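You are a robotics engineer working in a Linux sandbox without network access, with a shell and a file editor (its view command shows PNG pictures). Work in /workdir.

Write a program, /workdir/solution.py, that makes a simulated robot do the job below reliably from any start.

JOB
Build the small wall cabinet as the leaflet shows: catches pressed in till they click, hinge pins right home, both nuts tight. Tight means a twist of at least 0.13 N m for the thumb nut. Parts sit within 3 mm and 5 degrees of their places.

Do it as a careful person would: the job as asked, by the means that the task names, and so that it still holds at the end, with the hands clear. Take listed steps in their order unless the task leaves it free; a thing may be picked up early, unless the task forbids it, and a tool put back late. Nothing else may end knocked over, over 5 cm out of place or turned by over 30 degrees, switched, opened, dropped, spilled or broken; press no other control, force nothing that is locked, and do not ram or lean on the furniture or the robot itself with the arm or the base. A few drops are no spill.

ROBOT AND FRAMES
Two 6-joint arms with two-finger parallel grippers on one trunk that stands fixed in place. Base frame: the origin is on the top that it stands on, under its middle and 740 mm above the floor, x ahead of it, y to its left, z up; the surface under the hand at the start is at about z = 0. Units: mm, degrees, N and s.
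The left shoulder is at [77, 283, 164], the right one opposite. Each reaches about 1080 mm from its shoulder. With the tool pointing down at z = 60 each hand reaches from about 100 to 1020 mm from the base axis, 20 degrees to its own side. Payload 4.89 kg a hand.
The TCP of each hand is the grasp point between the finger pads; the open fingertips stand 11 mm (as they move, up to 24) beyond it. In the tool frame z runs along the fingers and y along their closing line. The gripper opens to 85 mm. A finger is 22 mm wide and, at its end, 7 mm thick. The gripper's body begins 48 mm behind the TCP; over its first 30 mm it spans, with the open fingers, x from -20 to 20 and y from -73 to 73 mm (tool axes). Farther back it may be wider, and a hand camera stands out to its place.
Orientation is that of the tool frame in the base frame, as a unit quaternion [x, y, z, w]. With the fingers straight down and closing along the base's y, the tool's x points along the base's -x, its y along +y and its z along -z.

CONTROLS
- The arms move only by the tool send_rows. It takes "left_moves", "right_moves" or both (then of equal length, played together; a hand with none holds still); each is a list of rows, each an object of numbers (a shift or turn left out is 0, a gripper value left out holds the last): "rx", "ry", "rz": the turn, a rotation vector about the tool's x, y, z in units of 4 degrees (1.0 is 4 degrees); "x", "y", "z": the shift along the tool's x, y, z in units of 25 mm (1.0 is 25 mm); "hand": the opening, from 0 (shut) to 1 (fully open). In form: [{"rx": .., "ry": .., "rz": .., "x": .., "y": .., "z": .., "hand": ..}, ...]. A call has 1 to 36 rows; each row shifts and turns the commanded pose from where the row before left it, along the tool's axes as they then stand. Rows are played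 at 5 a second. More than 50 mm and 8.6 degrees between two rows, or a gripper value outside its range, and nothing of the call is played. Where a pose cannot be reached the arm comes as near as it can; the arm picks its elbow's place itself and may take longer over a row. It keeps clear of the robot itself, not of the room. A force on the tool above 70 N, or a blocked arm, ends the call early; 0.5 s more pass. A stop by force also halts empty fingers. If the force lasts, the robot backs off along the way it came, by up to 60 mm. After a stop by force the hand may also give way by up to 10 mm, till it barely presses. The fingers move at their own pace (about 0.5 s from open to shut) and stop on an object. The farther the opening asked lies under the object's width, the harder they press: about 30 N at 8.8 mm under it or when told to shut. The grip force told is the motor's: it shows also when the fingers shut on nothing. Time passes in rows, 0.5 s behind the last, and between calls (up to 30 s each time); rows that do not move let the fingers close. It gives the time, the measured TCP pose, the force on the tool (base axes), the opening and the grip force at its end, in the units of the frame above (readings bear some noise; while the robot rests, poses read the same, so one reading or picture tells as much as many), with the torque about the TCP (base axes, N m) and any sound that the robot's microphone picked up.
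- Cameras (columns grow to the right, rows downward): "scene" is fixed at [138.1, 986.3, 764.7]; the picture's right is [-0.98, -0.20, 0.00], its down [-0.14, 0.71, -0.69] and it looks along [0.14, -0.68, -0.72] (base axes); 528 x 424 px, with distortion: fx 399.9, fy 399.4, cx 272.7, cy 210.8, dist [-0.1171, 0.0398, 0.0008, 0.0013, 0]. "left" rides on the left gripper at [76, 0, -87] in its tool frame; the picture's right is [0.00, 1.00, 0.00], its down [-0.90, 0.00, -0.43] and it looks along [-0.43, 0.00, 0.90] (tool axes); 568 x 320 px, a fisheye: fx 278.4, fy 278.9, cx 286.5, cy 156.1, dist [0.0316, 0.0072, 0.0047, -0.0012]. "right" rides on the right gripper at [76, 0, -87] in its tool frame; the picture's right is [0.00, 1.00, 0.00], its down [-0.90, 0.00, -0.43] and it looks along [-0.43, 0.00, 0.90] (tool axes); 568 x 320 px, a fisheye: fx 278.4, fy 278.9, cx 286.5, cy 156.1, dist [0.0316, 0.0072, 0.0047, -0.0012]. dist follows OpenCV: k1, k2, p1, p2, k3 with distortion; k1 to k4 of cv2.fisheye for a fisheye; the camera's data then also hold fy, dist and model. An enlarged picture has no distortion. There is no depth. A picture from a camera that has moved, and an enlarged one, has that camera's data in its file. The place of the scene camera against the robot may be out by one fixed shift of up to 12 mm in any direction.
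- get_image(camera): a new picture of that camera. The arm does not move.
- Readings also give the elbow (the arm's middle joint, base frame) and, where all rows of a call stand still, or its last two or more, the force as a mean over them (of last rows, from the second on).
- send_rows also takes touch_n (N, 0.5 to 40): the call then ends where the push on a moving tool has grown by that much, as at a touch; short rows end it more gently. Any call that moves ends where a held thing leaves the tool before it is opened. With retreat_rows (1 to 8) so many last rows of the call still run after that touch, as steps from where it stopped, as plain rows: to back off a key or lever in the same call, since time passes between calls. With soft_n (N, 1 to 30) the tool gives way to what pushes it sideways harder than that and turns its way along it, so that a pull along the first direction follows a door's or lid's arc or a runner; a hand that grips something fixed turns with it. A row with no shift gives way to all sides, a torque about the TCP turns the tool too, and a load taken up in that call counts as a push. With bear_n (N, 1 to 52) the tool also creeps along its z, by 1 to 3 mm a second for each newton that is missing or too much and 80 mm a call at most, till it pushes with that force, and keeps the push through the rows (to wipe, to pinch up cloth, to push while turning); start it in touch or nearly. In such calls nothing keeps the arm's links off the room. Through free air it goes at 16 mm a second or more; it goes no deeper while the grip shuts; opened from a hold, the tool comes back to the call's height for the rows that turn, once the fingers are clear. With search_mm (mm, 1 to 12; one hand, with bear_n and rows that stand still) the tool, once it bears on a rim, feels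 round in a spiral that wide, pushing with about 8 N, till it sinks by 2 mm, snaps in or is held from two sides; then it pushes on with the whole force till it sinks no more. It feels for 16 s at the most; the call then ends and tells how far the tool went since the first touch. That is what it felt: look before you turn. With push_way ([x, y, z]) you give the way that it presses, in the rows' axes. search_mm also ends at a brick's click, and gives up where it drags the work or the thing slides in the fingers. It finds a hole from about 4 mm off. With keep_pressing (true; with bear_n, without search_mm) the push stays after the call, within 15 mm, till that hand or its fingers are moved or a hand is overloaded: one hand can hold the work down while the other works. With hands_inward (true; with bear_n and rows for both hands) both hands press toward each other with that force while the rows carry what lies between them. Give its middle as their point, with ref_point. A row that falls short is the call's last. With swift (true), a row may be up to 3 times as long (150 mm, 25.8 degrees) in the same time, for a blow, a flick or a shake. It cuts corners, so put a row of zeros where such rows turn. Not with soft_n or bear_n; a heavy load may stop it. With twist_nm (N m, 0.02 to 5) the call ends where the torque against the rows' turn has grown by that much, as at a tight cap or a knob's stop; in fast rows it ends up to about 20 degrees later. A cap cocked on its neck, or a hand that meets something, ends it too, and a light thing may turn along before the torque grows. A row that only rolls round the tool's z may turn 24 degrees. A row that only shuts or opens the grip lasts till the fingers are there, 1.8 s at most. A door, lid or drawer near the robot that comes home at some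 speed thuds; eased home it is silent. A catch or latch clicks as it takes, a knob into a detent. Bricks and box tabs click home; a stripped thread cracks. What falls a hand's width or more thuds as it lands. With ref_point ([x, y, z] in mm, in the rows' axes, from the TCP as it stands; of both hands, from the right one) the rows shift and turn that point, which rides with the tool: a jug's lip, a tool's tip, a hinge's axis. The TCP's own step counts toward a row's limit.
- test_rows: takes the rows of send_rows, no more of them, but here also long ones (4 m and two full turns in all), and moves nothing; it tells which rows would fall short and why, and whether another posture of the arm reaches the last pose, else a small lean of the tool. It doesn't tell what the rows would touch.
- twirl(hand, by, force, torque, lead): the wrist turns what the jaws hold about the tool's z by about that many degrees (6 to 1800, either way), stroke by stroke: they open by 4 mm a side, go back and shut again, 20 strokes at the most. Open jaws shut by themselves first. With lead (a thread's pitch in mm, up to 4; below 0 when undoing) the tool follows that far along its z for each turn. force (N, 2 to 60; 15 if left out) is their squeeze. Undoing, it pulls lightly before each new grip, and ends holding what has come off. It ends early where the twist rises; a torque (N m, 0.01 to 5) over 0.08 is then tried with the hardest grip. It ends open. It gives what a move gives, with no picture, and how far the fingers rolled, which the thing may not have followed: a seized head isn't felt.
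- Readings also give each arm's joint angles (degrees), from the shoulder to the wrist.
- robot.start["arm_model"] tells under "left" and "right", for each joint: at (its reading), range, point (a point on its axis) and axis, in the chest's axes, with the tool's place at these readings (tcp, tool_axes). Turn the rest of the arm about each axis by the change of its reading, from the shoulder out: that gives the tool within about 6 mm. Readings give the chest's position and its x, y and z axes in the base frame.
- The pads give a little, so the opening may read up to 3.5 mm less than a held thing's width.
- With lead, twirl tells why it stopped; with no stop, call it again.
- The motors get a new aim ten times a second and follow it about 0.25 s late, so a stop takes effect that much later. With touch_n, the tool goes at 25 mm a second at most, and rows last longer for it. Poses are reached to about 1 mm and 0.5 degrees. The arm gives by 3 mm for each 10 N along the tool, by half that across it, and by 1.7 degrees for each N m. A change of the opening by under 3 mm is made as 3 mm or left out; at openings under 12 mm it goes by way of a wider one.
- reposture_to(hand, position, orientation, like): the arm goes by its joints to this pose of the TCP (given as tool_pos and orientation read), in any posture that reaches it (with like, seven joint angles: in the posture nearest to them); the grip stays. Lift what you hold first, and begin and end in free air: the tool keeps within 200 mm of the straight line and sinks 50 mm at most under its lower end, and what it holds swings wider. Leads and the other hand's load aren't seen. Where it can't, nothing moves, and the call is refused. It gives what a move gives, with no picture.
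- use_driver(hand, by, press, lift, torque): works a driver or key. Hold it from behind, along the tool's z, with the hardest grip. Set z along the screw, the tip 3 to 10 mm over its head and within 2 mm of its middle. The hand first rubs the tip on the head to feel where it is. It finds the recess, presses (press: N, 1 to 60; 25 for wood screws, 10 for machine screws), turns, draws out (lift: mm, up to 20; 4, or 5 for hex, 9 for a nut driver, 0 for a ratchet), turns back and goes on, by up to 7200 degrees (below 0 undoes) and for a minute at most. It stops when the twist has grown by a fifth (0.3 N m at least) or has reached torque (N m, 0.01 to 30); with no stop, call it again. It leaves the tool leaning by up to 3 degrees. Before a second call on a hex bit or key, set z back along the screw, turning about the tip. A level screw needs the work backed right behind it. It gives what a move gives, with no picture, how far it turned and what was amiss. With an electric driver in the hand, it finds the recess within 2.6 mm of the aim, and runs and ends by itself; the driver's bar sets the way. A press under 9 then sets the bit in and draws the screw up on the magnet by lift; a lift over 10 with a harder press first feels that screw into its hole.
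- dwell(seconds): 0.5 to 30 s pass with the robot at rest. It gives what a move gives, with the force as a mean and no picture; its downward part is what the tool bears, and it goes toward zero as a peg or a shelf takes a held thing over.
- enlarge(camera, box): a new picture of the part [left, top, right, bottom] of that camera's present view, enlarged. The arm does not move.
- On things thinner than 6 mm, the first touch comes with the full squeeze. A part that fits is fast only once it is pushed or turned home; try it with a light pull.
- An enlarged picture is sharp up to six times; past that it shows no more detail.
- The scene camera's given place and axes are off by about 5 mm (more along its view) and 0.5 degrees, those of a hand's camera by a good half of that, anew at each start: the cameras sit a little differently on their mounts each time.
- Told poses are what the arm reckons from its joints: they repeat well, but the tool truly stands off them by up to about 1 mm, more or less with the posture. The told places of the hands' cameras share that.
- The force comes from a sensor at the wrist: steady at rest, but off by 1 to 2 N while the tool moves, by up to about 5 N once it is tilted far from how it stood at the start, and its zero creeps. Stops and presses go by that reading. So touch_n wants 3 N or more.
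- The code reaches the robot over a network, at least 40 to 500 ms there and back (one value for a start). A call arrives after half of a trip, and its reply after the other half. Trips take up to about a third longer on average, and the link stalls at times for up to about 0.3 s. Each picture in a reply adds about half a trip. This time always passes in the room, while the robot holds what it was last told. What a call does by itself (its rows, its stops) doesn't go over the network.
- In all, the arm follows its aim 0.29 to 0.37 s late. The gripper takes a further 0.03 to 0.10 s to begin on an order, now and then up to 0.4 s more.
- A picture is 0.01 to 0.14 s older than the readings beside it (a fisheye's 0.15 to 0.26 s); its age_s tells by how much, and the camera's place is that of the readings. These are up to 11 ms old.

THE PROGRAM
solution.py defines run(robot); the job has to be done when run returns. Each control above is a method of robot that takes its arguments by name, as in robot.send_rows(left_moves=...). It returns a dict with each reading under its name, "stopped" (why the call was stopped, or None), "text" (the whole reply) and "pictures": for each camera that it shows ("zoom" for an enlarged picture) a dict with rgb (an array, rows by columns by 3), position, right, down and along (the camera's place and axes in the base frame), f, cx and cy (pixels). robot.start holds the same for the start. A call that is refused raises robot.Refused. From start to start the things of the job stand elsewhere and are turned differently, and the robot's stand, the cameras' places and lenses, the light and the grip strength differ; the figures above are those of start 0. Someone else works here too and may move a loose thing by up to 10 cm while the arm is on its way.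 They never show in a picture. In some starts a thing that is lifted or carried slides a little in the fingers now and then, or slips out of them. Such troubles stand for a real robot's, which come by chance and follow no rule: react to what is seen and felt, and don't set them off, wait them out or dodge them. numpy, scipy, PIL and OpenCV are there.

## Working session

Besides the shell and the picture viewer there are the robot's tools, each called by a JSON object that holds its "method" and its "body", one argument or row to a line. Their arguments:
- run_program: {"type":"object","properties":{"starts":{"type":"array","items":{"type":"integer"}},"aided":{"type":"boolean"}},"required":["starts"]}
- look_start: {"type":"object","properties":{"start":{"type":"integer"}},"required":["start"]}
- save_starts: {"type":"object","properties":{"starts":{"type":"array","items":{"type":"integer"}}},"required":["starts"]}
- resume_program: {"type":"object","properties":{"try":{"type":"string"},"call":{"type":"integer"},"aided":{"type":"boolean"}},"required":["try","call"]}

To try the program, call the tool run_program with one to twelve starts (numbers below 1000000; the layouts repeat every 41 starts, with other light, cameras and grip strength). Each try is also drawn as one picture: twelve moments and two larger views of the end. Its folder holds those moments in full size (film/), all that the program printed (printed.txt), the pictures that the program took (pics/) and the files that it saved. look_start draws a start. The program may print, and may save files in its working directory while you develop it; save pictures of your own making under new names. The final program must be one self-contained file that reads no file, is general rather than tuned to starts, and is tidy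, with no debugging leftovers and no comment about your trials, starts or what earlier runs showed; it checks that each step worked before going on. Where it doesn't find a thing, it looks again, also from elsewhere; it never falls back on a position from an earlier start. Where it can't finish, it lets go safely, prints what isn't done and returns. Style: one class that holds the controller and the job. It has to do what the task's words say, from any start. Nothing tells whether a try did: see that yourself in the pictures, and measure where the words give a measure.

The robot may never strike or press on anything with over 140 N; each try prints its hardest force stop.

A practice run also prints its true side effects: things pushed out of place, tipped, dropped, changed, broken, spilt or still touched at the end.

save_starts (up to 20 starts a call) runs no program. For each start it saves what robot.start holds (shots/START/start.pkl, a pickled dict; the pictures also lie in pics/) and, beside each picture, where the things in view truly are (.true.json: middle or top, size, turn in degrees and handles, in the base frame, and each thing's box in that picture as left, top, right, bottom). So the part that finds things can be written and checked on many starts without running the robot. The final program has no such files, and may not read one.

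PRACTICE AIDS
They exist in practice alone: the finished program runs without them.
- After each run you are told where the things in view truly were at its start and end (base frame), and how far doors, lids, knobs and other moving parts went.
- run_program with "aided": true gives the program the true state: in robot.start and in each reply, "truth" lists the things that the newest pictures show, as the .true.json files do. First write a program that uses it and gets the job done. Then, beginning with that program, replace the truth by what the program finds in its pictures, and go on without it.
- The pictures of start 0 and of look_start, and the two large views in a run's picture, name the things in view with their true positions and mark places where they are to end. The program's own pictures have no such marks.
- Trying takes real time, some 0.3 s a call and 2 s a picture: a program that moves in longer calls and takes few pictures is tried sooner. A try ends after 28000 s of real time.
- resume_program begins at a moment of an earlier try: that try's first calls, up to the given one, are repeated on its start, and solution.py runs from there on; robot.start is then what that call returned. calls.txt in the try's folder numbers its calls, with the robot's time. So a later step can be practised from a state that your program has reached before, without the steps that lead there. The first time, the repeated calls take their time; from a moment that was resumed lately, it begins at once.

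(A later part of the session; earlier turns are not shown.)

```bash
cd /workdir && cat src/45_drop.py src/60_job.py src/70_run.py src/90_main.py
```

```text
    # ------------------------------------------------------------------ finding what has dropped

    def dim_door(self, picture, name):
        """A picture with the fitted door darkened but for what is greyer than its wood: steel shows there as on the table."""
        if KINDS[name].shade is not lightness or not self.fitted("door"):
            return picture
        camera, door = self.camera(picture), self.fitted("door")[0]
        drop = camera[2, 3] - RIM - DOOR_THICK
        pixels = np.dstack(np.indices(picture["free"].shape)[::-1]) - picture["centre"]
        rays = np.dstack([pixels, np.full(pixels.shape[:2], picture["f"])]) @ camera[:3, :3].T
        on_door = self.covers(door, camera[:3, 3] + rays * drop / np.maximum(-rays[..., 2:], 1), 0.0)
        warmth = (3 * goldness(cv2.GaussianBlur(picture["rgb"], (0, 0), 1.0))).clip(0, 255)
        wood = cv2.medianBlur(np.uint8(warmth), 2 * int(min(22 * picture["f"] / drop, 100)) + 1) + 0.5
        gain = np.where(on_door, 0.3 + 0.7 * np.clip((0.97 - warmth / wood) / 0.35, 0, 1), 1)
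        return {**{key: picture[key] for key in ("f", "centre", "hand", "tool", "free")},
                "rgb": np.float32(picture["rgb"] * gain[..., None])}

    def agreement(self, pictures, name, pose, blur=1.2):
        """How well the pictures agree on a thing at a pose. It may be hidden in all but two."""
        supports = sorted([self.support(picture, name, pose, blur) for picture in pictures] + [0.2] * 3, reverse=True)
        return np.dot(supports[:3], (0.35, 0.5, 0.15))

    def look_alikes(self, picture, name, pose):
        """Poses, higher or lower and tilted, in which a thing would look much the same in a picture."""
        eye, half = self.camera(picture)[:3, 3], corners(name)[:, 0].max()
        ends = at(pose, [(-half, 0, 0), (half, 0, 0)])
        for rise, tilt in product(range(-48, 49, 6), (0, 0.1, -0.1, 0.22, -0.22, 0.38, -0.38) if half > 30 else (0,)):
            heights = ends[:, 2:] + rise + [[-tilt * half], [tilt * half]]
            if heights.min() > -3:
                a, b = eye + (ends - eye) * (heights - eye[2]) / (ends[:, 2:] - eye[2])
                yield shift(*(a + b) / 2) @ spin(np.degrees(np.cross(pose[:3, 0], unit(b - a)))) @ shift(*-pose[:3, 3]) @ pose

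    def fit_freely(self, pictures, name, pose, reaches):
        """Fits a thing at any height, and a long one at any tilt, to several pictures."""
        sort, (length, width, height) = KINDS[name], corners(name).max(0)
        spread = (4, 4, 4, 4 * (max(width, height) > 15), 4 * (length > 30), 4 * bool(sort.turn))
        return self.fit([(picture, sort.shade, sort.outline) for picture in pictures], pose, spread, reaches)[0]

    def sightings(self, picture, name):
        """Where one picture seems to show a thing, on the table or up on the cabinet: (score, pose)."""
        sort, middle = KINDS[name], at(picture["tool"], (-20, 0, 0))[:2]
        reach = 0.7 * self.camera(picture)[2, 3]
        levels = [8] + [top for thing in self.things if thing.name in ("cabinet", "door")
                        for top in [thing.pose[2, 3] + (DOOR_THICK if thing.name == "door" else RIM)]
                        if self.covers(thing, np.r_[middle, 0], 120)]
        for level, slant in product(levels, sort.slants):
            pose = frame((*middle, level + min(sort.heights) - 5)) @ spin((slant, 0, 0))
            yield from self.spot(picture, name, pose, reach, count=12 // len(sort.slants) + 2)

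    def ground(self, point):
        """The height of the known surface under a point."""
        column = np.linspace((*point[:2], 0, 0), (*point, 0), 200)
        return column[self.distances(column, self.loose("leaflet", *filter(is_small, KINDS))) < 0, 2].max(initial=0.0)

    def rest(self, picture, name, pose):
        """The pose nearest to this one in which a thing lies flat on a known surface, and how far off that is."""
        sort = KINDS[name]
        heights = [min(sort.heights) + self.ground(place) for place in self.ring(pose[:3, 3], 4, 4) if is_small(name)]
        rests = [self.along_sight(picture, name, pose, height) for height in (*sort.heights, *heights)]
        misses = [np.abs(at(T, corners(name)) - at(pose, corners(name)))[:, 2].max() for T in rests]
        return rests[np.argmin(misses)], min(misses)

    def is_room_for(self, name, pose):
        """Whether a thing can be at a pose, for all that is known to be there."""
        inside = balls_at(pose, filling(name) * (1, 1, 1, 0))
        return np.median(self.distances(inside, self.loose("rack", "strip"))) > (8 if name in BOARDS else 2) \
            and at(pose, corners(name))[:, 2].min() > -6 \
            and all(norm((pose - other.pose)[:2, 3]) > 13 for other in self.loose(*lies_of(name)))

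    def candidates(self, name, pictures):
        """The poses (merit, name, pose, best pictures) that the best sightings of a thing come to."""
        sightings = [(score, picture, T) for picture in pictures for score, T in self.sightings(picture, name)]
        tried = []
        for _, picture, T in sorted(sightings, key=lambda sighting: -sighting[0]):
            if len(tried) < 16 and not any(other is picture and norm((T - U)[:2, 3]) < 7 for other, U in tried):
                tried.append((picture, T))
                near = [other for other in pictures if norm((other["tool"] - T)[:2, 3]) < 0.8 * other["tool"][2, 3] + 60]
                T = max(self.look_alikes(picture, name, T), key=lambda U: self.agreement(near, name, U, 2.5))
                views = sorted(near, key=lambda other: -self.support(other, name, T, 2.5))[:3]
                T = self.fit_freely(views, name, T, (8, 5, 3, 1.5, 1) if corners(name).max() > 30 else (2, 1))
                doubts = sum(other == name and norm(place - T[:2, 3]) < 12 for other, place in self.mistaken)
                aloft = corners(name).max() < 30 and self.rest(picture, name, T)[1] > 6
                yield (self.agreement(near, name, T) - 0.15 * doubts - 0.25 * aloft, name, T,
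                       [view for view in views if self.support(view, name, T) > 0.35])

    def find_dropped(self, part, pictures):
        """Adds the missing things of a part, in whatever lie and at whatever height the pictures agree on."""
        pictures = [self.dim_door(picture, part) for picture in pictures]
        found = [entry for name in lies_of(part) if self.missing(part) for entry in self.candidates(name, pictures)]
        self.note("dropped?", *["%s %.2f %s %d" % (n, m, T[:3, 3].round(), yaw_of(T)) for m, n, T, _ in sorted(found, key=lambda entry: -entry[0]) if self.is_room_for(n, T)][:6])
        for merit, name, pose, views in sorted(found, key=lambda entry: -entry[0]):
            if merit > 0.55 and self.missing(name) and self.is_room_for(name, pose):
                rest, miss = self.rest(views[0], name, pose)
                pose = rest if miss < 3 else pose
                self.add(name, self.hinge_side(views[0], name, pose) if name == "door" else pose).views = views

    def examine_dropped(self, picture, thing):
        """Measures a dropped thing in a close picture and in those that it was found in; False if it is not there."""
        thing.pose = self.fit_freely([picture, *thing.views], thing.name, thing.pose, (3, 1.5, 1, 0.6))
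        rest, miss = self.rest(picture, thing.name, thing.pose)
        if miss < 3:
            thing.pose, _ = self.refine(picture, thing.name, rest)
        self.note(thing.name, "examine freely", round(self.support(picture, thing.name, thing.pose), 2), thing.pose[:3, 3].round(1), round(yaw_of(thing.pose)), round(miss, 1))
        return self.support(picture, thing.name, thing.pose) > 0.4

    def search(self, name, place):
        """Looks from several sides for a part that has dropped or vanished at a place."""
        pictures, last = [], None
        for height, radius in ((230, 80), (320, 170)):
            for point in (place * (1, 1, 0), *self.ring(place * (1, 1, 0), radius, 4)):
                views = [frame(point + UP * height, yaw) @ shift(-10) @ DOWN for yaw in (0, 60, -60)]
                ways = [(self.ease(hand, view, 85, None, 0), hand, view) for hand in HANDS for view in views
                        if self.held[hand] is None]
                for merit, hand, view in sorted(ways, key=lambda way: -way[0] - 60 * (way[1] == last))[:3]:
                    if merit > 0 and self.go(hand, view, opening=85):
                        pictures.append(self.shoot(hand, self.ring(point, 0.85 * height)))
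                        last = hand
                        break
            self.find_dropped(name, pictures)
            if not self.missing(name):
                return

    def locate(self, name):
        """Searches for a part where it was lost, and all over the table if none of its kind is known."""
        if self.missing(name) and part_of(name) in self.lost:
            self.search(name, self.lost[part_of(name)])
        if not self.loose(*lies_of(name)):
            self.find_dropped(name, self.survey())
        if not self.loose(*lies_of(name)):
            raise RuntimeError("no " + part_of(name) + " was found")

    # ------------------------------------------------------------------ the job

    def prepare(self):
        """Looks over the table and gauges both cameras."""
        if self.cabinet is None:
            self.survey()
        for hand in HANDS:
            if hand not in self.calibrated:
                self.calibrate(hand)

    def make_room(self):
        """Draws the cabinet nearer if the leaflet stands in the way of a hinge pin."""
        ends = np.c_[at(self.cabinet.pose, [(s * 232, HINGE_Y, HINGE_Z - 6) for s in (1, -1)]), (8, 8)]
        others = [thing for thing in self.things if thing.name != "leaflet"]
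        lack = 10 - self.clearance(ends, others)
        self.note("room", round(lack, 1))
        if lack < 3:
            return
        walls = [self.cabinet.pose @ frame((s * 144, 25, RIM), 90 + flip) @ from_above(-20, 12.0)[0]
                 for s in (1, -1) for flip in (0, 180)]
        near = sorted(walls, key=lambda T: T[0, 3])[:2]
        free = self.clearance(balls_at(self.cabinet.pose, filling("cabinet")), [self.cabinet, *self.loose("leaflet")])
        pull = np.array([-min(1.15 * lack, free - 3, 35), 0, 0])
        self.note("pull", pull, free)
        for hand, T in sorted(((hand, T) for hand in HANDS for T in near), key=lambda way: -self.ease(*way, 30, self.cabinet, 60)):
            if self.go(hand, shift(z=60) @ T, [T, shift(*pull) @ T], opening=34):
                if self.lower(hand, T, beyond=0) < 3:
                    self.grip(hand, 0)
                    self.slide(hand, pull, step=3, rest=2)
                    self.set_cabinet(shift(*pull) @ self.cabinet.pose)
                    self.grip(hand, 34)
                self.back_off(hand, 80)
                self.look_for_cabinet(hand)
                return

    def set_in(self, name, seat, entry):
        """Lowers a rail by `entry` into its notches, or a spacer or the bar on to the studs."""
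        hand, seat = self.bring(name, seat, UP * (entry + 22))
        goal, seated = self.aim(hand, seat), min(entry / 2, 12)
        self.settle(hand, shift(z=entry + 9) @ goal)
        short = self.lower(hand, goal, 5)
        self.note("  short", round(short, 2))
        for _ in range(3):
            if short > seated:
                self.feel_in(hand)
                short = self.lower(hand, goal, 6)
                self.note("  short", round(short, 2), at(inv(goal), self.pose(hand)[:3, 3]).round(2))
        if short > seated:
            self.slide(hand, UP * (entry + 25 - short), step=15)
            raise RuntimeError("the " + name + " did not go in")
        if short > 2:
            self.note("  pressed", round(self.lower(hand, goal, 14), 2))
        self.release(hand, seat, back=entry + 50)

    def slide_down(self, hand, goal):
        """Lowers a board down its grooves, swaying it where it is held up; gives how far short it ended.

        An end that catches on the rim turns the board in the fingers, so that is felt for at rest, and not forced.
        """
        self.settle(hand, shift(z=RIM - FLOOR + 14) @ goal)
        free = self.force(hand)[2]
        self.slide(hand, UP * -16.5, step=3, touch_n=10, rest=4)
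        self.note("  rim", round(self.force(hand)[2] - free, 1), at(inv(goal), self.pose(hand)[:3, 3]).round(2))
        if self.force(hand)[2] > free + 1.2:
            self.sway(hand, 2.0)
        for radius in (1.0, 1.5, 1.0, 2.0, None):
            short = self.lower(hand, goal, 5)
            self.note("  short", round(short, 2), at(inv(goal), self.pose(hand)[:3, 3]).round(2))
            if not (15 < short < 60 and radius):
                return short
            self.sway(hand, radius)
            self.slide(hand, UP * 2)

    def set_board(self, name, seat):
        """Puts a shelf or the divider in. One that sticks goes back to the rack, to be gripped anew."""
        hand, seat = self.bring(name, seat, UP * (RIM - FLOOR + 26))
        goal = self.aim(hand, seat)
        short = self.slide_down(hand, goal)
        if short > 15:
            self.slide(hand, UP * (RIM + 35 - short), step=10)
            self.hindered.append((hand, goal))
            self.set_aside(hand)
            raise RuntimeError("the " + name + " did not go in")
        if short > 2:
            self.note("  pressed", round(self.lower(hand, goal, 14), 2))
        if name == "shelf":
            self.true_up(hand, goal)
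        self.release(hand, seat, back=RIM + 45)

    def slot_offsets(self):
        """How far each shelf stands off along itself, as a free hand sees it along the line of the slots."""
        views = [self.cabinet.pose @ S @ shift(-x, 0, 215) @ DOWN for x in (10, 50, -30) for S in HALF_TURN]
        for hand, view in sorted(product(HANDS, views), key=lambda way: -self.ease(*way, 85, None, 0)):
            if self.held[hand] is None and self.go(hand, view, opening=85):
                if not self.glance(hand):
                    self.look_for_cabinet(hand)
                    raise RuntimeError("the cabinet has moved")
                shelves = self.fitted("shelf")
                picture = self.shoot(hand, at(self.cabinet.pose, [(x, y, RIM) for x in (-65, 65) for y in (-10, 10)]), True)
                fits = [self.fit([(picture, yellowness, slot_outline)], shelf.pose, (1, 0, 0, 0, 0, 0), (1.5, 1.0, 0.8))
                        for shelf in shelves]
                self.note("slots", hand, [(round((inv(self.cabinet.pose) @ T)[1, 3], 2), round(share, 2)) for T, share in fits])
                return [(shelf, (T - shelf.pose)[:3, 3]) for shelf, (T, share) in zip(shelves, fits) if share > 0.45]
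        return []

    def line_up_shelves(self):
        """Shifts the shelves in their grooves till their slots lie in line for the divider."""
        for _ in range(3):
            astray = [(shelf, offset) for shelf, offset in self.slot_offsets() if norm(offset) > 0.42]
            for shelf, offset in astray:
                grasps = [shelf.pose @ S @ from_above(18.0, 6.0)[0] for S in HALF_TURN]
                for hand, T in sorted(product(HANDS, grasps), key=lambda way: -self.ease(*way, 20, shelf, 50)):
                    if self.held[hand] is None and self.go(hand, shift(z=50) @ T, [T], opening=20):
                        self.settle(hand, shift(z=28) @ T)
                        if self.lower(hand, T, beyond=0) < 3:
                            self.grip(hand, 0)
                            self.true_up(hand, shift(*-offset) @ self.pose(hand))
                            self.grip(hand, 20)
                        self.back_off(hand, 80)
                        break
            if not astray:
                return

    def set_divider(self):
        self.line_up_shelves()
        self.set_board("divider", frame((0, 0, FLOOR + 29)))

    def set_catch(self, block):
        hand, seat = self.bring("standing catch", frame((*block, BLOCK_TOP + 2.5)), UP * 38)
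        goal = self.aim(hand, seat)
        self.settle(hand, shift(z=16) @ goal)
        short = self.lower(hand, goal, 6)
        heard = self.state["text"]
        if "snap" not in heard and short > 4:
            heard += self.feel_in(hand, 12)["text"]
        if "snap" not in heard:
            heard += self.send(hand, [{}] * 8, bear_n=25)["text"]
        self.note("  short", round(short, 2), at(inv(goal), self.pose(hand)[:3, 3]).round(2))
        if "snap" not in heard:
            self.slide(hand, UP * 35, step=15)
            raise RuntimeError("the catch did not click")
        self.release(hand, seat, back=50)

    def mesh_knuckles(self, hand, seat, sway):
        """Levels the held door and lowers it, swaying on its stud, till its knuckles drop between the cabinet's."""
        for _ in range(4):
            pose = self.measure_door(hand)
            self.move(hand, shift(z=24) @ self.aim(hand, seat), step=5, turn=1, rest=4)
            if norm(turn_between(pose, self.cabinet.pose)) < 1:
                break
        goal = self.aim(hand, seat)
        self.settle(hand, shift(z=20) @ goal)
        start = shift(z=-20) @ self.pose(hand)
        hanging = self.torque(hand)
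        sways = [shift(z=15.5 - 0.9 * i) @ start @ spin(UP * sway * (-1) ** i) for i in range(7)]
        self.move(hand, *sways, shift(z=9.5) @ start, shift(z=7) @ start, step=3, turn=0.61, rest=4)
        relief = (self.torque(hand) - hanging) @ self.cabinet.pose[:3, 0]
        self.note("  relief", round(relief, 2), self.force(hand), hanging)
        if abs(relief) < 0.15:
            short = self.lower(hand, goal, 5, 3, 2.5)
            self.note("  short", round(short, 2), self.force(hand), self.torque(hand))
            askew = turn_between(self.measure_door(hand), self.cabinet.pose)
            self.note("  askew", askew.round(2))
            if short < 3.5 and norm(askew) < 1.5:
                return True
        self.slide(hand, UP * (goal[2, 3] + 24 - self.pose(hand)[2, 3]), step=4, rest=4)
        return False

    def look_past_door(self, hand, seat):
        """Measures the cabinet from beside it, where the held door does not hide it."""
        for aside in (130, 90, 60):
            if self.go(hand, shift(*self.cabinet.pose[:3, :3] @ (0, -aside, 100)) @ self.aim(hand, seat), **SLOWLY):
                picture = self.shoot(hand, at(self.cabinet.pose, [(x, y, RIM) for x in (-170, 170) for y in (0, 130)]))
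                if self.find_cabinet(picture) or self.find_cabinet(picture, 120):
                    return
        self.note("cabinet unseen")
        self.park(hand, **SLOWLY)
        self.look_for_cabinet(OTHER[hand])

    def lies_flat(self, hand, door):
        with suppress(RuntimeError):
            view = (self.look_for_cabinet(hand), lightness, face_outline)
            pose, _ = self.fit([view], door.pose, (3, 3, 5, 2, 2, 1), (3, 1.5, 0.7, 0.4))
            self.note("  lies", round(_, 2), (pose - door.pose)[:3, 3].round(1), turn_between(door.pose, pose).round(1))
            return pose[2, 3] < RIM + 4 and norm(turn_between(door.pose, pose)) < 2
        return False

    def set_door(self):
        seat = frame((0, 0, RIM))
        hand = self.fetch("door", [self.cabinet.pose @ seat])
        self.measure_door(hand)
        self.look_past_door(hand, seat)
        if not self.go(hand, shift(z=30) @ self.aim(hand, seat), [self.aim(hand, seat)], **SLOWLY):
            raise RuntimeError("no way to the cabinet with the door")
        if not any(self.mesh_knuckles(hand, seat, sway) for sway in (1.5, 0.0, 2.4)):
            raise RuntimeError("the door's knuckles did not go between the cabinet's")
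        door, body = self.held[hand], self.cabinet.pose
        self.release(hand, seat, 20, 100)
        if not self.lies_flat(hand, door):
            self.set_cabinet(body)
            self.lose(door, door.pose)
            raise RuntimeError("the door does not lie flat on the cabinet")

    def push_pin(self, hand, seat, side):
        """Pushes the held pin in from outside, and draws it out again if it does not go home.

        A pin that misses, binds or is home takes the loose cabinet along. Gives how far short it ended.
        """
        out = side * self.cabinet.pose[:3, 0]
        self.settle(hand, shift(*out * 55) @ self.aim(hand, seat), out * 3)
        for push in (12, 14, 20, 16, 8):
            out, start = side * self.cabinet.pose[:3, 0], self.pose(hand)
            before = (start - self.aim(hand, seat))[:3, 3] @ out
            self.slide(hand, -out * min(push, before + 4), step=3, touch_n=12, rest=3)
            self.sight_hinge(hand, side)
            left = (self.pose(hand) - self.aim(hand, seat))[:3, 3] @ out
            self.note("  pin", round(left, 2), at(inv(self.aim(hand, seat)), self.pose(hand)[:3, 3]).round(2), self.force(hand))
            if left < 4 and before + 2.5 < push:
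                return 0.0
            if left > 4 and before - left < min(push, before) - 5:
                break
        self.slide(hand, out * (58 - left), step=5, rest=2)
        self.sight_hinge(hand, side)
        return max(left, 4.0)

    def set_pin(self, side):
        seat = frame((side * 134.5, HINGE_Y, HINGE_Z), 90 + 90 * side)
        hand, seat = self.bring("pin", seat, np.array([side * 56.0, 0, 22]), lambda hand: self.sight_hinge(hand, side))
        for higher in (0, 2.3, -2.3, 4.6):
            short = self.push_pin(hand, shift(z=higher) @ seat, side)
            if short < 46:
                break
        if short:
            self.back_off(hand, 40)
            self.set_aside(hand)
            raise RuntimeError("the pin did not go home")
        self.release(hand, seat, back=50)

    def start_thread(self, hand, goal, press):
        """Sets the held nut on its stud and turns it back and on; True if a light pull then finds it held."""
        self.settle(hand, shift(z=15) @ goal)
        free, roll = self.force(hand)[2], -SIDE[hand] * self.state[hand + "_joint angles"][-1]
        back = np.clip(80, 45 + roll, 170 + roll)
        self.note("  short", round(self.lower(hand, goal, 3.5, step=2.5), 2), at(inv(goal), self.pose(hand)[:3, 3]).round(2))
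        self.send(hand, [{"rz": -back / 40}] * 10 + [{"rz": 3.0}] * 18 + [{}] * 2, bear_n=press)
        self.slide(hand, UP * (3.5 + press / 4), step=2, rest=4)
        pull = free - self.force(hand)[2]
        self.note("  pull", round(pull, 2), at(inv(goal), self.pose(hand)[:3, 3]).round(2))
        if pull > 1.2:
            self.slide(hand, UP * -3.0, step=2, rest=2)
        else:
            self.slide(hand, UP * 12, step=4)
            self.move(hand, self.pose(hand) @ spin(UP * (back - 216) / 2), shift(z=28) @ goal, rest=3)
        return pull > 1.2

    def set_nut(self, stud):
        hand, seat = self.bring("nut", frame((*stud, RIM + 48.5)), UP * 28)
        nut = self.held[hand]
        for press in (4, 5, 6):
            goal = self.aim(hand, seat)
            if self.start_thread(hand, goal, press):
                break
            self.glance(hand)
            self.measure_held(hand)
        else:
            self.set_aside(hand)
            raise RuntimeError("the nut did not take the thread")
        self.held[hand], tight = None, False
        for _ in range(6):
            if not tight:
                reply = self.call("twirl", hand=hand, by=1200, force=15, torque=0.17, lead=1.0)
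                tight = "rose to the torque" in reply["text"] and self.pose(hand)[2, 3] < goal[2, 3] + 3
        self.held[hand] = nut
        self.note("  end", tight, at(inv(goal), self.pose(hand)[:3, 3]).round(2))
        self.release(hand, seat, back=50)
        return tight

    def steps(self):
        yield "looking over the table", self.prepare, ()
        yield "making room", self.make_room, ()
        for i, block in enumerate(BLOCKS, 1):
            yield f"catch {i}", self.set_catch, (block,)
        for i, x in enumerate(GROOVES, 1):
            yield f"shelf {i}", self.set_board, ("shelf", frame((x, 0, FLOOR + 36), 90))
        yield "divider", self.set_divider, ()
        for i, x in enumerate(NOTCHES, 1):
            yield f"rail {i}", self.set_in, ("rail", frame((x, 0, NOTCH_FLOOR + 4), 90), RIM - NOTCH_FLOOR)
        yield "door", self.set_door, ()
        for i, side in enumerate(sorted((1, -1), key=lambda side: -side * self.cabinet.pose[0, 0]), 1):
            yield f"hinge pin {i}", self.set_pin, (side,)
        for i, stud in enumerate(STUDS, 1):
            yield f"spacer {i}", self.set_in, ("spacer", frame((*stud, RIM + 22)), STUD_TOP - DOOR_THICK)
        yield "pull bar", self.set_in, ("bar", frame((0, STUDS[0][1], RIM + 36)), STUD_TOP - 32)
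        for i, stud in enumerate(STUDS, 1):
            yield f"nut {i}", self.set_nut, (stud,)

    def attempt(self, label, step, arguments):
        """Does a step, trying again after a setback. False if it cannot be done, or if the step says so."""
        for _ in range(10):
            try:
                return step(*arguments) in (None, True)
            except (RuntimeError, self.robot.Refused) as setback:
                print(label + ":", setback)
                self.note("SETBACK", label, setback)
        return False

    def let_go(self, hand):
        """Sets down what the hand holds, if need be right where it is, and takes the hand out of the way."""
        if self.held[hand] is not None:
            with suppress(RuntimeError):
                self.set_aside(hand)
        if self.held[hand] is not None:
            self.lower(hand, np.eye(4), 4, step=10)
            self.release(hand)
        self.park(hand)

    def run(self):
        steps = self.steps()
        for label, step, arguments in steps:
            if not self.attempt(label, step, arguments):
                print("Not done:", ", ".join([label] + [later for later, _, _ in steps]))
                break
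        else:
            print("The cabinet is built.")
        for hand in HANDS:
            self.attempt("clearing the " + hand + " hand", self.let_go, (hand,))


def run(robot):
    CabinetBuilder(robot).run()
```

```bash
cd /workdir && cat src/15_shapes.py
```

```text
# An outline is an array of edge points: place, direction of the edge, direction to its brighter side.

def line(a, b, bright, step=3.0):
    a, b = np.asarray(a, float), np.asarray(b, float)
    count = max(1, int(norm(b - a) / step))
    points = a + (b - a) * ((np.arange(count) + 0.5) / count)[:, None]
    return np.c_[points, np.tile(np.r_[unit(b - a), bright], (count, 1))]


def circle(centre, radius, bright, count=24):
    """A level circle that is brighter outside (1) or inside (-1)."""
    angles = np.linspace(0, 2 * np.pi, count, endpoint=False)
    out = np.c_[np.cos(angles), np.sin(angles), np.zeros(count)]
    return np.c_[np.asarray(centre, float) + radius * out, np.cross(UP, out), bright * out]


def oblong(x, y, z, step=3.0):
    """A bright level face with its corners at plus and minus x and y."""
    return np.vstack([line((-x + 1, s * y, z), (x - 1, s * y, z), (0, -s, 0), step) for s in (1, -1)]
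                     + [line((s * x, -y + 1, z), (s * x, y - 1, z), (-s, 0, 0), min(step, y / 8)) for s in (1, -1)])


def flanks(eye, radius, low, high, bright, step=1.5):
    """The two sides of a cylinder round the z axis, as seen from the eye."""
    towards = np.r_[eye[:2], 0] / max(norm(eye[:2]), radius * 1.01)
    cosine = radius / max(norm(eye[:2]), radius * 1.01)
    outs = [cosine * towards + s * np.sqrt(1 - cosine ** 2) * np.cross(UP, towards) for s in (1, -1)]
    return np.vstack([line(radius * out + low * UP, radius * out + high * UP, bright * out, step) for out in outs])


def end_arc(eye, radius, z, facing, bright, count=24):
    """The part of a cylinder's end (facing up: 1, down: -1) that borders on the background."""
    edges = circle((0, 0, z), radius, 1, count)
    side_seen = ((eye - edges[:, :3]) * edges[:, 6:]).sum(1) > 0
    edges[:, 6:] = bright * (edges[:, 6:] + facing * UP)
    return edges[side_seen != ((eye[2] - z) * facing > 0)]


def moved(T, edges):
    return np.c_[at(T, edges[:, :3]), edges[:, 3:6] @ T[:3, :3].T, edges[:, 6:] @ T[:3, :3].T]


def cabinet_outline(eye):
    edges = []
    for s in (1, -1):
        edges += [line((s * 150, -107, RIM), (s * 150, 107, RIM), (-s, 0, 0)),
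                  line((-90, s * 110, RIM), (90, s * 110, RIM), (0, -s, 0)),
                  line((s * 138, -94, RIM), (s * 138, -6, RIM), (s, 0, 0)),
                  line((s * 138, 94, RIM), (s * 138, 6, RIM), (s, 0, 0))]
        for a, b in ((-135, -115), (-101, -52), (-40, -20), (-6, 40), (52, 72), (86, 135)):
            edges.append(line((a, s * 98, RIM), (b, s * 98, RIM), (0, s, 0)))
        for k in (1, -1):
            for x in [x + k * 3.4 for x in GROOVES] + [x + k * 4.4 for x in NOTCHES]:
                edges.append(line((x, s * 99.5, RIM), (x, s * 101.5, RIM), (k, 0, 0), 1))
            edges.append(line((s * 139.5, k * 3.4, RIM), (s * 141.5, k * 3.4, RIM), (0, k, 0), 1))
    return np.vstack(edges)


def finger_outline(width):
    """The fingertips in the tool frame, as the hand's camera sees them against a bright ground."""
    tip, half, edges = fingertip(width) + 0.1, width / 2, []
    for s in (1, -1):
        edges += [line((8.5, s * (half + 1), tip), (8.5, s * (half + 5.5), tip), (0, 0, 1), 0.4),
                  line((10.7, s * (half + 6.6), tip - 6), (10.7, s * (half + 6.6), tip - 14), (0, s, 0), 0.7),
                  line((6, s * half, tip), (-6, s * half, tip), (0, -s, 0), 1.0)]
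    return np.vstack(edges)


def lying(outline):
    """The outline of a round part, with its z axis laid along x."""
    return placed_at(LIE, outline)


def door_outline(eye):
    return oblong(150, 110, DOOR_THICK, 4.0)


def panelled_outline(eye):
    return np.vstack([door_outline(eye), oblong(110, 70, DOOR_THICK, 4.0) * (1, 1, 1, 1, 1, 1, -1, -1, -1)])


def face_outline(eye):
    """The same without the edges that a glimpse of the door's narrow side blurs."""
    edges = panelled_outline(eye)
    outside = ((edges[:, :3] - eye) * edges[:, 6:]).sum(1) / max(eye[2] - DOOR_THICK, 1)
    panel = (np.abs(edges[:, :2]) < (120, 80)).all(1)
    return edges[panel | (outside < -0.01) | (outside > 0.25)]


def placed_at(T, outline):
    """An outline that stands at T in another frame."""
    return lambda eye: moved(T, outline(at(inv(T), eye)))


def knuckle_outline(spans, z):
    """Bright hinge knuckles that reach over these spans of x, on either side."""
    return lambda eye: np.vstack([moved(shift(s * (a + b) / 2, HINGE_Y, z), oblong((b - a) / 2, 4, 4, 1.0))
                                  for a, b in spans for s in (1, -1)])


def corner_outline(side):
    """The door's edges at a hinge, from the hinge's middle."""
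    beside = [line((s * 13, 7, 11.5), (s * 25, 7, 11.5), (0, 1, 0), 0.6) for s in (1, -1)]
    return np.vstack([*beside, line((side * 26, 9, 11.5), (side * 26, 90, 11.5), (-side, 0, 0), 1.5)])


def barrel_outline(eye):
    """The gleam on the cabinet's two knuckles of a hinge."""
    return np.vstack([moved(shift(s * 19, 0, 5.5), oblong(7, 3, 0, 1.0)) for s in (1, -1)])


def barrel_ends(eye):
    ends = lying(lambda eye: np.vstack([end_arc(eye, 6.4, s * 26, s, -1, 90) for s in (1, -1)]))(eye)
    return ends[(np.abs(ends[:, 1]) < 3) & (ends[:, 2] > 0)]


def leaflet_outline(eye):
    return np.vstack([line((0, -207, 0), (0, 207, 0), (1, 0, 0), 6.0),
                      *(line((2, s * 210, 0), (40, s * 210, 0), (0, -s, 0), 2.0) for s in (1, -1))])


def block_outline(eye):
    return circle((0, 0, 0), 4.3, 1, 40)


def shelf_outline(eye):
    edges = oblong(102, 3, 36)
    return np.vstack([edges[np.abs(edges[:, 0]) > 5], slot_outline(eye)[::2]])


def slot_outline(eye):
    return np.vstack([line((s * 3.45, -2, 36), (s * 3.45, 2, 36), (s, 0, 0), 0.4) for s in (1, -1)])


def divider_outline(eye):
    return oblong(142, 3, 29)


def board_outline(length, height, slots, depth):
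    """A whole board from any side; its slots reach over a span of z."""
    def outline(eye):
        edges = [line((x + s * 3.4, 3 * np.sign(eye[1]), depth[0]), (x + s * 3.4, 3 * np.sign(eye[1]), depth[1]), (s, 0, 0), 2.0)
                 for x in slots for s in (1, -1)]
        for a, b in product((1, -1), (1, -1)):
            if (eye[1] * a > 3) != (eye[2] * b > height):
                edges.append(line((-length, 3 * a, height * b), (length, 3 * a, height * b), (0, -a, -b), 4.0))
            if (eye[1] * a > 3) != (eye[0] * b > length):
                edges.append(line((length * b, 3 * a, -height), (length * b, 3 * a, height), (-b, -a, 0), 2.5))
        return np.vstack(edges)
    return outline


def roller_outline(radius, low, high):
    """A shiny round part on its side: it gleams along its top and darkens from there to either side."""
    def outline(eye):
        top = unit(unit(eye * (0, 1, 1)) + UP)
        across = np.cross((1, 0, 0), top)
        sides = [(radius * (np.cos(a) * top + np.sin(a) * across), -np.sign(a) * across) for a in (-0.9, -0.55, 0.55, 0.9)]
        edges = [line(side + (low + 1, 0, 0), side + (high - 1, 0, 0), inwards, 1.5) for side, inwards in sides]
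        rim = [radius * (np.cos(a) * top + np.sin(a) * across) for a in np.linspace(-0.6, 0.6, 13)]
        edges += [line(a + (x, 0, 0), b + (x, 0, 0), (-x, 0, 0)) for a, b in zip(rim, rim[1:]) for x in (low, high)]
        return np.vstack(edges)
    return outline


def bar_outline(eye):
    return np.vstack([oblong(80, 8, 4), circle((48, 0, 4), 3.7, 1, 12), circle((-48, 0, 4), 3.7, 1, 12)])


def rail_outline(eye):
    return np.vstack([flanks(eye, 4, -101, 101, -1, 3.0), *(end_arc(eye, 4, s * 102.5, s, -1, 32) for s in (1, -1))])


def pin_outline(eye):
    """Its tip is towards z."""
    shoulder = end_arc(eye, 6, -15.5, 1, -1, 36)
    return np.vstack([flanks(eye, 6, -32.8, -16.5, -1), flanks(eye, 2.5, -12, 29, -1), end_arc(eye, 5.4, -34.65, -1, -1),
                      end_arc(eye, 1, 35.5, 1, -1, 16),
                      shoulder[np.abs(np.cross(unit(eye * (1, 1, 0)), shoulder[:, :3])[:, 2]) > 3]])


def catch_outline(eye):
    """Its magnet is towards z."""
    return np.vstack([flanks(eye, 7, -2, 9, 1, 0.8), flanks(eye, 4, -9.3, -5, 1, 0.8), end_arc(eye, 3.3, -10.5, -1, 1, 16),
                      end_arc(eye, 7, 9.5, 1, 1, 32)])


def upturned_catch_outline(eye):
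    return np.vstack([flanks(eye, 7, -9, 1, 1), end_arc(eye, 7, 1.5, 1, 1, 32), end_arc(eye, 7, -9.5, -1, 1, 32)])


def magnet_outline(eye):
    return circle((0, 0, 10.5), 5.0, -1, 36)


def stud_outline(eye):
    return flanks(eye, 2.9, DOOR_THICK + 4, STUD_TOP - 2, 1, 1.0)


def gripped_spacer(eye):
    return np.vstack([circle((0, 0, 10), 7, 0, 32), circle((0, 0, 10), 3.3, 0, 20), end_arc(eye, 6.95, -10, -1, 0, 48)])


def gripped_nut(eye):
    return end_arc(eye, 9.8, -8.5, -1, 0, 64)


def gripped_catch(eye):
    return circle((0, 0, 9.5), 7, 0, 48)


def spacer_outline(eye):
    return np.vstack([circle((0, 0, 10), 7, -1, 32), circle((0, 0, 10), 3.3, 1, 20)])


def nut_outline(eye):
    return circle((0, 0, 6.5), 8.8, -1, 36)


def upturned_nut_outline(eye):
    return np.vstack([circle((0, 0, 8.5), 9.7, -1, 36), circle((0, 0, 8.5), 3, 1, 18)])


def lightness(rgb):
    return rgb.mean(-1)


def greenness(rgb):
    return rgb @ np.float32([-0.5, 2, -1])


def redness(rgb):
    return 200 * (rgb[..., 0] - rgb[..., 1]) / (rgb[..., 0] + rgb[..., 1] + 20)


def yellowness(rgb):
    return rgb[..., 0] - rgb[..., 2]


def goldness(rgb):
    return 200 * yellowness(rgb) / (rgb[..., 0] + rgb[..., 2] + 30)


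def is_gold(colours):
    body = np.mean(colours([(x, y, 4) for x in range(-32, -17, 2) for y in (-3.5, -2, 0, 2, 3.5)]), 0)
    grounds = [np.median(colours([(x, y, -14) for x in range(-10, 20, 5)]), 0) for y in (-15, 15)]
    return body[2] < 0.55 * body[0] and all(yellowness(body) > yellowness(ground) + 35 for ground in grounds) \
        and any(ground[2] > 0.6 * ground[0] for ground in grounds)


def is_magnet(colours):
    disc, rim = (np.median(lightness(colours(circle((0, 0, 10), r, 1)[:, :3]))) for r in (2.5, 6.7))
    around = np.median(lightness(colours(circle((0, 0, 0), 15, 1)[:, :3])))
    return disc > 1.7 * rim and rim < 1.15 * around


def is_black(colours):
    body = np.median(colours(circle((-3, 0, 3), 3, 1)[:, :3]), 0)
    ground = colours(circle((0, 0, -6), 17, 1)[:, :3])
    return body.max() < 125 and np.mean(greenness(ground) > 1.3 * greenness(body) + 2) > 0.7


def is_black_on_top(colours):
    return is_black(lambda points: colours(points + (3, 0, 2)))


def is_domed(colours):
    middle, edge = (np.median(lightness(colours(circle((0, 0, 8), r, 1)[:, :3]))) for r in (1.5, 5.2))
    return middle > 0.7 * edge


def box(half, centre=(0, 0, 0), turn=(0, 0, 0)):
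    return shift(*centre) @ spin(turn), np.array(half, float)


def from_above(tips, width, x=0.0, lean=0.0):
    """A grasp: the tool in the part's frame, shut to `width` along y with the middle of its tips at (x, 0, tips)."""
    return shift(x, 0, tips) @ spin((0, lean, 0)) @ DOWN @ shift(z=-fingertip(width)), width


def leaning(bottom, width, x=0.0, leans=(12, -12, 24, -24, 36, -36, 50, -50, 62, -62)):
    """Grasps with a leaning tool, the lower corner of its tips just above the part's bottom."""
    return [from_above(bottom + 1 + 11 * abs(np.sin(a)), width, x - 7 * np.cos(a) * np.sign(a), np.degrees(a))
            for a in np.radians(leans)]


def turned(grasps, turns, x=0.0):
    """The grasps, turned about the vertical and shifted along x."""
    return [(shift(x) @ S @ T, width) for T, width in grasps for S in turns]


def any_way(bottom, across, along):
    """Grasps for a round part that lies along x: across it, or from end to end."""
    return [grasp for yaw, width in ((0, across), (90, along))
            for grasp in turned([from_above(bottom + 1.2, width)] + leaning(bottom, width), [spin(UP * yaw) @ S for S in HALF_TURN])]


def kind(outline, shade, heights, boxes, turn=180, step=2.5, scale=2.0, least=0.6, looks=None, count=1,
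         pitch=0.0, grasps=(), makeshift=(), alike=(np.eye(4),), rolls=(np.eye(4),), fine=None, gripped=None,
         before=None, slants=(0,)):
    """What a kind of thing looks like, where it may lie, how big it is, how it is taken, and what lie it is turned from."""
    return SimpleNamespace(**locals())


HALF_TURN = [spin(UP * yaw) for yaw in (0, 180)]
ROUND = [spin(UP * yaw) for yaw in range(0, 360, 15)]
ROLLS = [spin((roll, 0, 0)) for roll in (0, 18, -18, 33, -33)]


def fallen_board(length, height, slots, depth, count):
    return kind(board_outline(length, height, slots, depth), yellowness, (20.0,), [box((length, 3, height))], scale=3.0,
                least=0.45, count=count, slants=[s * slant for slant in (22, 38, 54, 72, 90, 105) for s in (1, -1)],
                grasps=[from_above(height - deep, 6.0, x) for deep in (20, 9) for x in (0, 35, -35, 75, -75)], alike=HALF_TURN)


KINDS = {
    "cabinet": kind(cabinet_outline, lightness, (0.0,),
                    [box((150, 110, 3), (0, 0, 3))] + [box((11, 10, 6), (x, y, BLOCK_TOP - 6)) for x, y in BLOCKS]
                    + [part for s in (1, -1) for part in (box((6, 110, RIM / 2), (s * 144, 0, RIM / 2)),
                                                          box((150, 6, RIM / 2), (0, s * 104, RIM / 2)),
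                                                          box((26, 6.5, 6.5), (s * 124, HINGE_Y, HINGE_Z)))],
                    step=2.0, scale=3.0, least=0.58),
    "door": kind(door_outline, lightness, (30.0,),
                 [box((150, 110, 3), (0, 0, 3))] + [box((3, 3, 18), (x, y, 30)) for x, y in STUDS]
                 + [part for s in (1, -1) for part in (box((150, 20, 6), (0, s * 90, 6)), box((20, 70, 6), (s * 130, 0, 6)),
                                                       box((11, 6.5, 6.5), (s * 124, HINGE_Y, 0.5)))],
                 scale=3.5, least=0.55, fine=face_outline,
                 grasps=[grasp for x, y in STUDS for grasp in turned(
                     [from_above(14.0, 6.0)], [frame((x, y, 0), np.degrees(np.arctan2(-x, y))) @ S for S in HALF_TURN])]),
    "leaflet": kind(leaflet_outline, lightness, (0.0,), [box((15, 212, 150), (81, 0, 127), (0, 27, 0)),
                                                         box((60, 212, 60), (130, 0, 60))],
                    turn=0, scale=3.5, least=0.35),
    "rack": kind(None, None, (0.0,), [box((80, 123, 3), (0, 0, 3)), box((5, 123, 11), (62, 0, 11)),
                                      box((5, 123, 11), (-62, 0, 11))]),
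    "strip": kind(None, None, (0.0,), [box((200, 20, 5), (0, 0, 5))] + [
        box(half, (s * x, 0, 10 + half[2])) for x, half in ((55, (3, 3, 6)), (143, (3, 8, 7)), (189, (4, 9, 4))) for s in (1, -1)]),
    "shelf": kind(shelf_outline, lightness, (42.0,), [box((102, 3, 36))], count=2, grasps=[from_above(14.0, 6.0)],
                  alike=HALF_TURN, before="fallen shelf"),
    "fallen shelf": fallen_board(102, 36, (0,), (-5, 35), 2),
    "divider": kind(divider_outline, lightness, (35.0,), [box((142, 3, 29))], step=2.0, grasps=[from_above(7.0, 6.0)],
                    alike=HALF_TURN, before="fallen divider"),
    "fallen divider": fallen_board(142, 29, GROOVES, (-28, 0), 1),
    "rail": kind(lying(rail_outline), redness, (22.0, 4.0), [box((102.5, 4, 4))], step=3.0, count=3,
                 grasps=[from_above(tips, 8.0, x) for x in (0, 30, -30) for tips in (-6.5, -3.0)], alike=HALF_TURN,
                 makeshift=[grasp for x in (0, 40, -40, 90, -90) for grasp in turned([from_above(-3.0, 8.0)], ROLLS, x)]),
    "bar": kind(bar_outline, lightness, (4.0, 22.0), [box((80, 8, 4))], step=3.0, least=0.68, pitch=3.0,
                gripped=bar_outline,
                grasps=[from_above(-2.8, 16.0, x) for x in (0, 25, -25, 68, -68)], alike=HALF_TURN,
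                makeshift=[grasp for x in (0, 68, -68) for grasp in leaning(-4, 16.0, x)]),
    "pin": kind(lying(pin_outline), goldness, (24.0, 4.8), [box((9.6, 6, 6), (-25.1, 0, 0)), box((25, 2.5, 2.5), (10, 0, 0))],
                turn=360, step=7.5, scale=1.5, looks=is_gold, count=2, rolls=ROLLS,
                grasps=turned([from_above(-4.0, 12.0)], HALF_TURN[1:], -29.0),
                makeshift=turned([from_above(-5.0, 12.0)] + leaning(-6, 12.0), HALF_TURN, -25.5)
                + turned([from_above(-3.0, 5.0)], [R @ S for R in ROLLS for S in HALF_TURN], -1.0)
                + turned([from_above(-3.0, 70.0)], [R @ spin(UP * yaw) for R in ROLLS for yaw in (90, -90)], 0.4)),
    "lying catch": kind(lying(catch_outline), greenness, (7.0,), [box((10.5, 7, 7))], turn=360, step=20.0, scale=1.2,
                        least=0.5, looks=is_black, count=2, grasps=leaning(-7, 14.0, 3.5, (50,)), before="upturned catch",
                        makeshift=[grasp for yaw, width in ((0, 14), (90, 21), (25, 19), (-25, 19), (70, 23), (110, 23))
                                   for grasp in turned([from_above(-5.8, width)] + leaning(-7, width),
                                                       [spin(UP * yaw) @ S for S in HALF_TURN], 3.5 * (width < 20))]),
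    "upturned catch": kind(upturned_catch_outline, greenness, (10.5,), [box((7, 7, 10.5))], turn=0, scale=1.0, least=0.5,
                           looks=is_black_on_top, count=2, grasps=leaning(-10.5, 14.0, 1.4, (50,)), alike=ROUND,
                           makeshift=[from_above(-8.0, 14.0)] + leaning(-10.5, 14.0)),
    "standing catch": kind(magnet_outline, lightness, (12.5, 10.5), [box((7, 7, 10.5))], turn=0, scale=1.0, least=0.78,
                           looks=is_magnet, count=2, grasps=[from_above(-0.5, 14.0, -3.0)], makeshift=leaning(-5, 14.0),
                           alike=ROUND, gripped=gripped_catch, before="lying catch"),
    "spacer": kind(spacer_outline, lightness, (10.0, 20.0), [box((7, 7, 10))], turn=0, scale=1.0, least=0.68, count=2,
                   grasps=[from_above(-4.0, 14.0)], makeshift=leaning(-9, 14.0), alike=ROUND, gripped=gripped_spacer,
                   before="lying spacer"),
    "lying spacer": kind(roller_outline(7, -10, 10), lightness, (7.0, 17.0), [box((10, 7, 7))], step=12.0, scale=1.0, count=2,
                         grasps=leaning(-7, 14.0, 3.5, (50,)), makeshift=any_way(-7, 14, 20), alike=HALF_TURN),
    "nut": kind(nut_outline, lightness, (8.5, 18.5), [box((9, 9, 8.5))], turn=0, scale=1.0, least=0.68, looks=is_domed,
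                count=2, grasps=[from_above(-5.0, 20.0)], makeshift=leaning(-8.5, 20.0), alike=ROUND, gripped=gripped_nut,
                before="lying nut"),
    "lying nut": kind(roller_outline(9.8, -8.5, 7.5), lightness, (9.7, 19.7), [box((8.5, 9.7, 9.7))], turn=360, step=12.0,
                      scale=1.0, count=2, grasps=leaning(-9.7, 20.0, 4.1, (50,)), makeshift=any_way(-9.7, 20, 17),
                      before="upturned nut"),
    "upturned nut": kind(upturned_nut_outline, lightness, (8.5, 18.5), [box((9, 9, 8.5))], turn=0, scale=1.0, least=0.68,
                         count=2, grasps=leaning(-8.5, 20.0, 2.9, (50,)), alike=ROUND,
                         makeshift=[from_above(-5.0, 20.0)] + leaning(-8.5, 20.0)),
}
BOARDS = ("shelf", "divider")
LARGE_PARTS = ("door", "shelf", "divider", "rail", "bar", "pin")
SMALL_PARTS = ("spacer", "nut", "standing catch", "lying catch")
PARTS = LARGE_PARTS + SMALL_PARTS


def part_of(name):
    return name.split()[-1]


def lies_of(name):
    """The kinds that are the same part in its different lies."""
    return [other for other in KINDS if part_of(other) == part_of(name)]


def lies_before(name):
    """The kinds that have to be turned over to become this one."""
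    before = KINDS[name].before
    return [before, *lies_before(before)] if before else []


@lru_cache(None)
def filling(name):
    """Balls that fill a kind of thing."""
    balls = []
    for centre, half in KINDS[name].boxes:
        radius = min(max(half.min(), 5.0), 10.0)
        steps = [np.linspace(-1, 1, int(np.ceil(h / radius))) * (h - radius) if h > radius + 1 else [0] for h in half]
        points = at(centre, np.reshape(np.meshgrid(*steps), (3, -1)).T)
        balls.append(np.c_[points, np.full(len(points), radius)])
    return np.vstack(balls)


def corners(name, margin=0.0):
    signs = np.reshape(np.meshgrid(*[(-1, 1)] * 3), (3, -1)).T
    return np.vstack([at(centre, signs * (half + (margin, margin, 0))) for centre, half in KINDS[name].boxes])


def is_small(name):
    return np.ptp(corners(name), axis=0).max() < 100


def across(board):
    """Grasps from straight above, across the width of a fallen board and well off its middle."""
    level = spin((np.degrees(np.arctan2(-board.pose[2, 1], board.pose[2, 2])), 0, 0))
    length, half, depth = at(inv(level), corners(board.name)).max(0)
    return [(level @ shift(s * x) @ S @ from_above(tips - depth, 2 * half)[0], 2 * half)
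            for x in sorted(np.arange(length - 8, 20, -13), key=lambda x: abs(x - 85)) for s in (1, -1)
            for tips in (-4.0, 1.0) for S in HALF_TURN]
```

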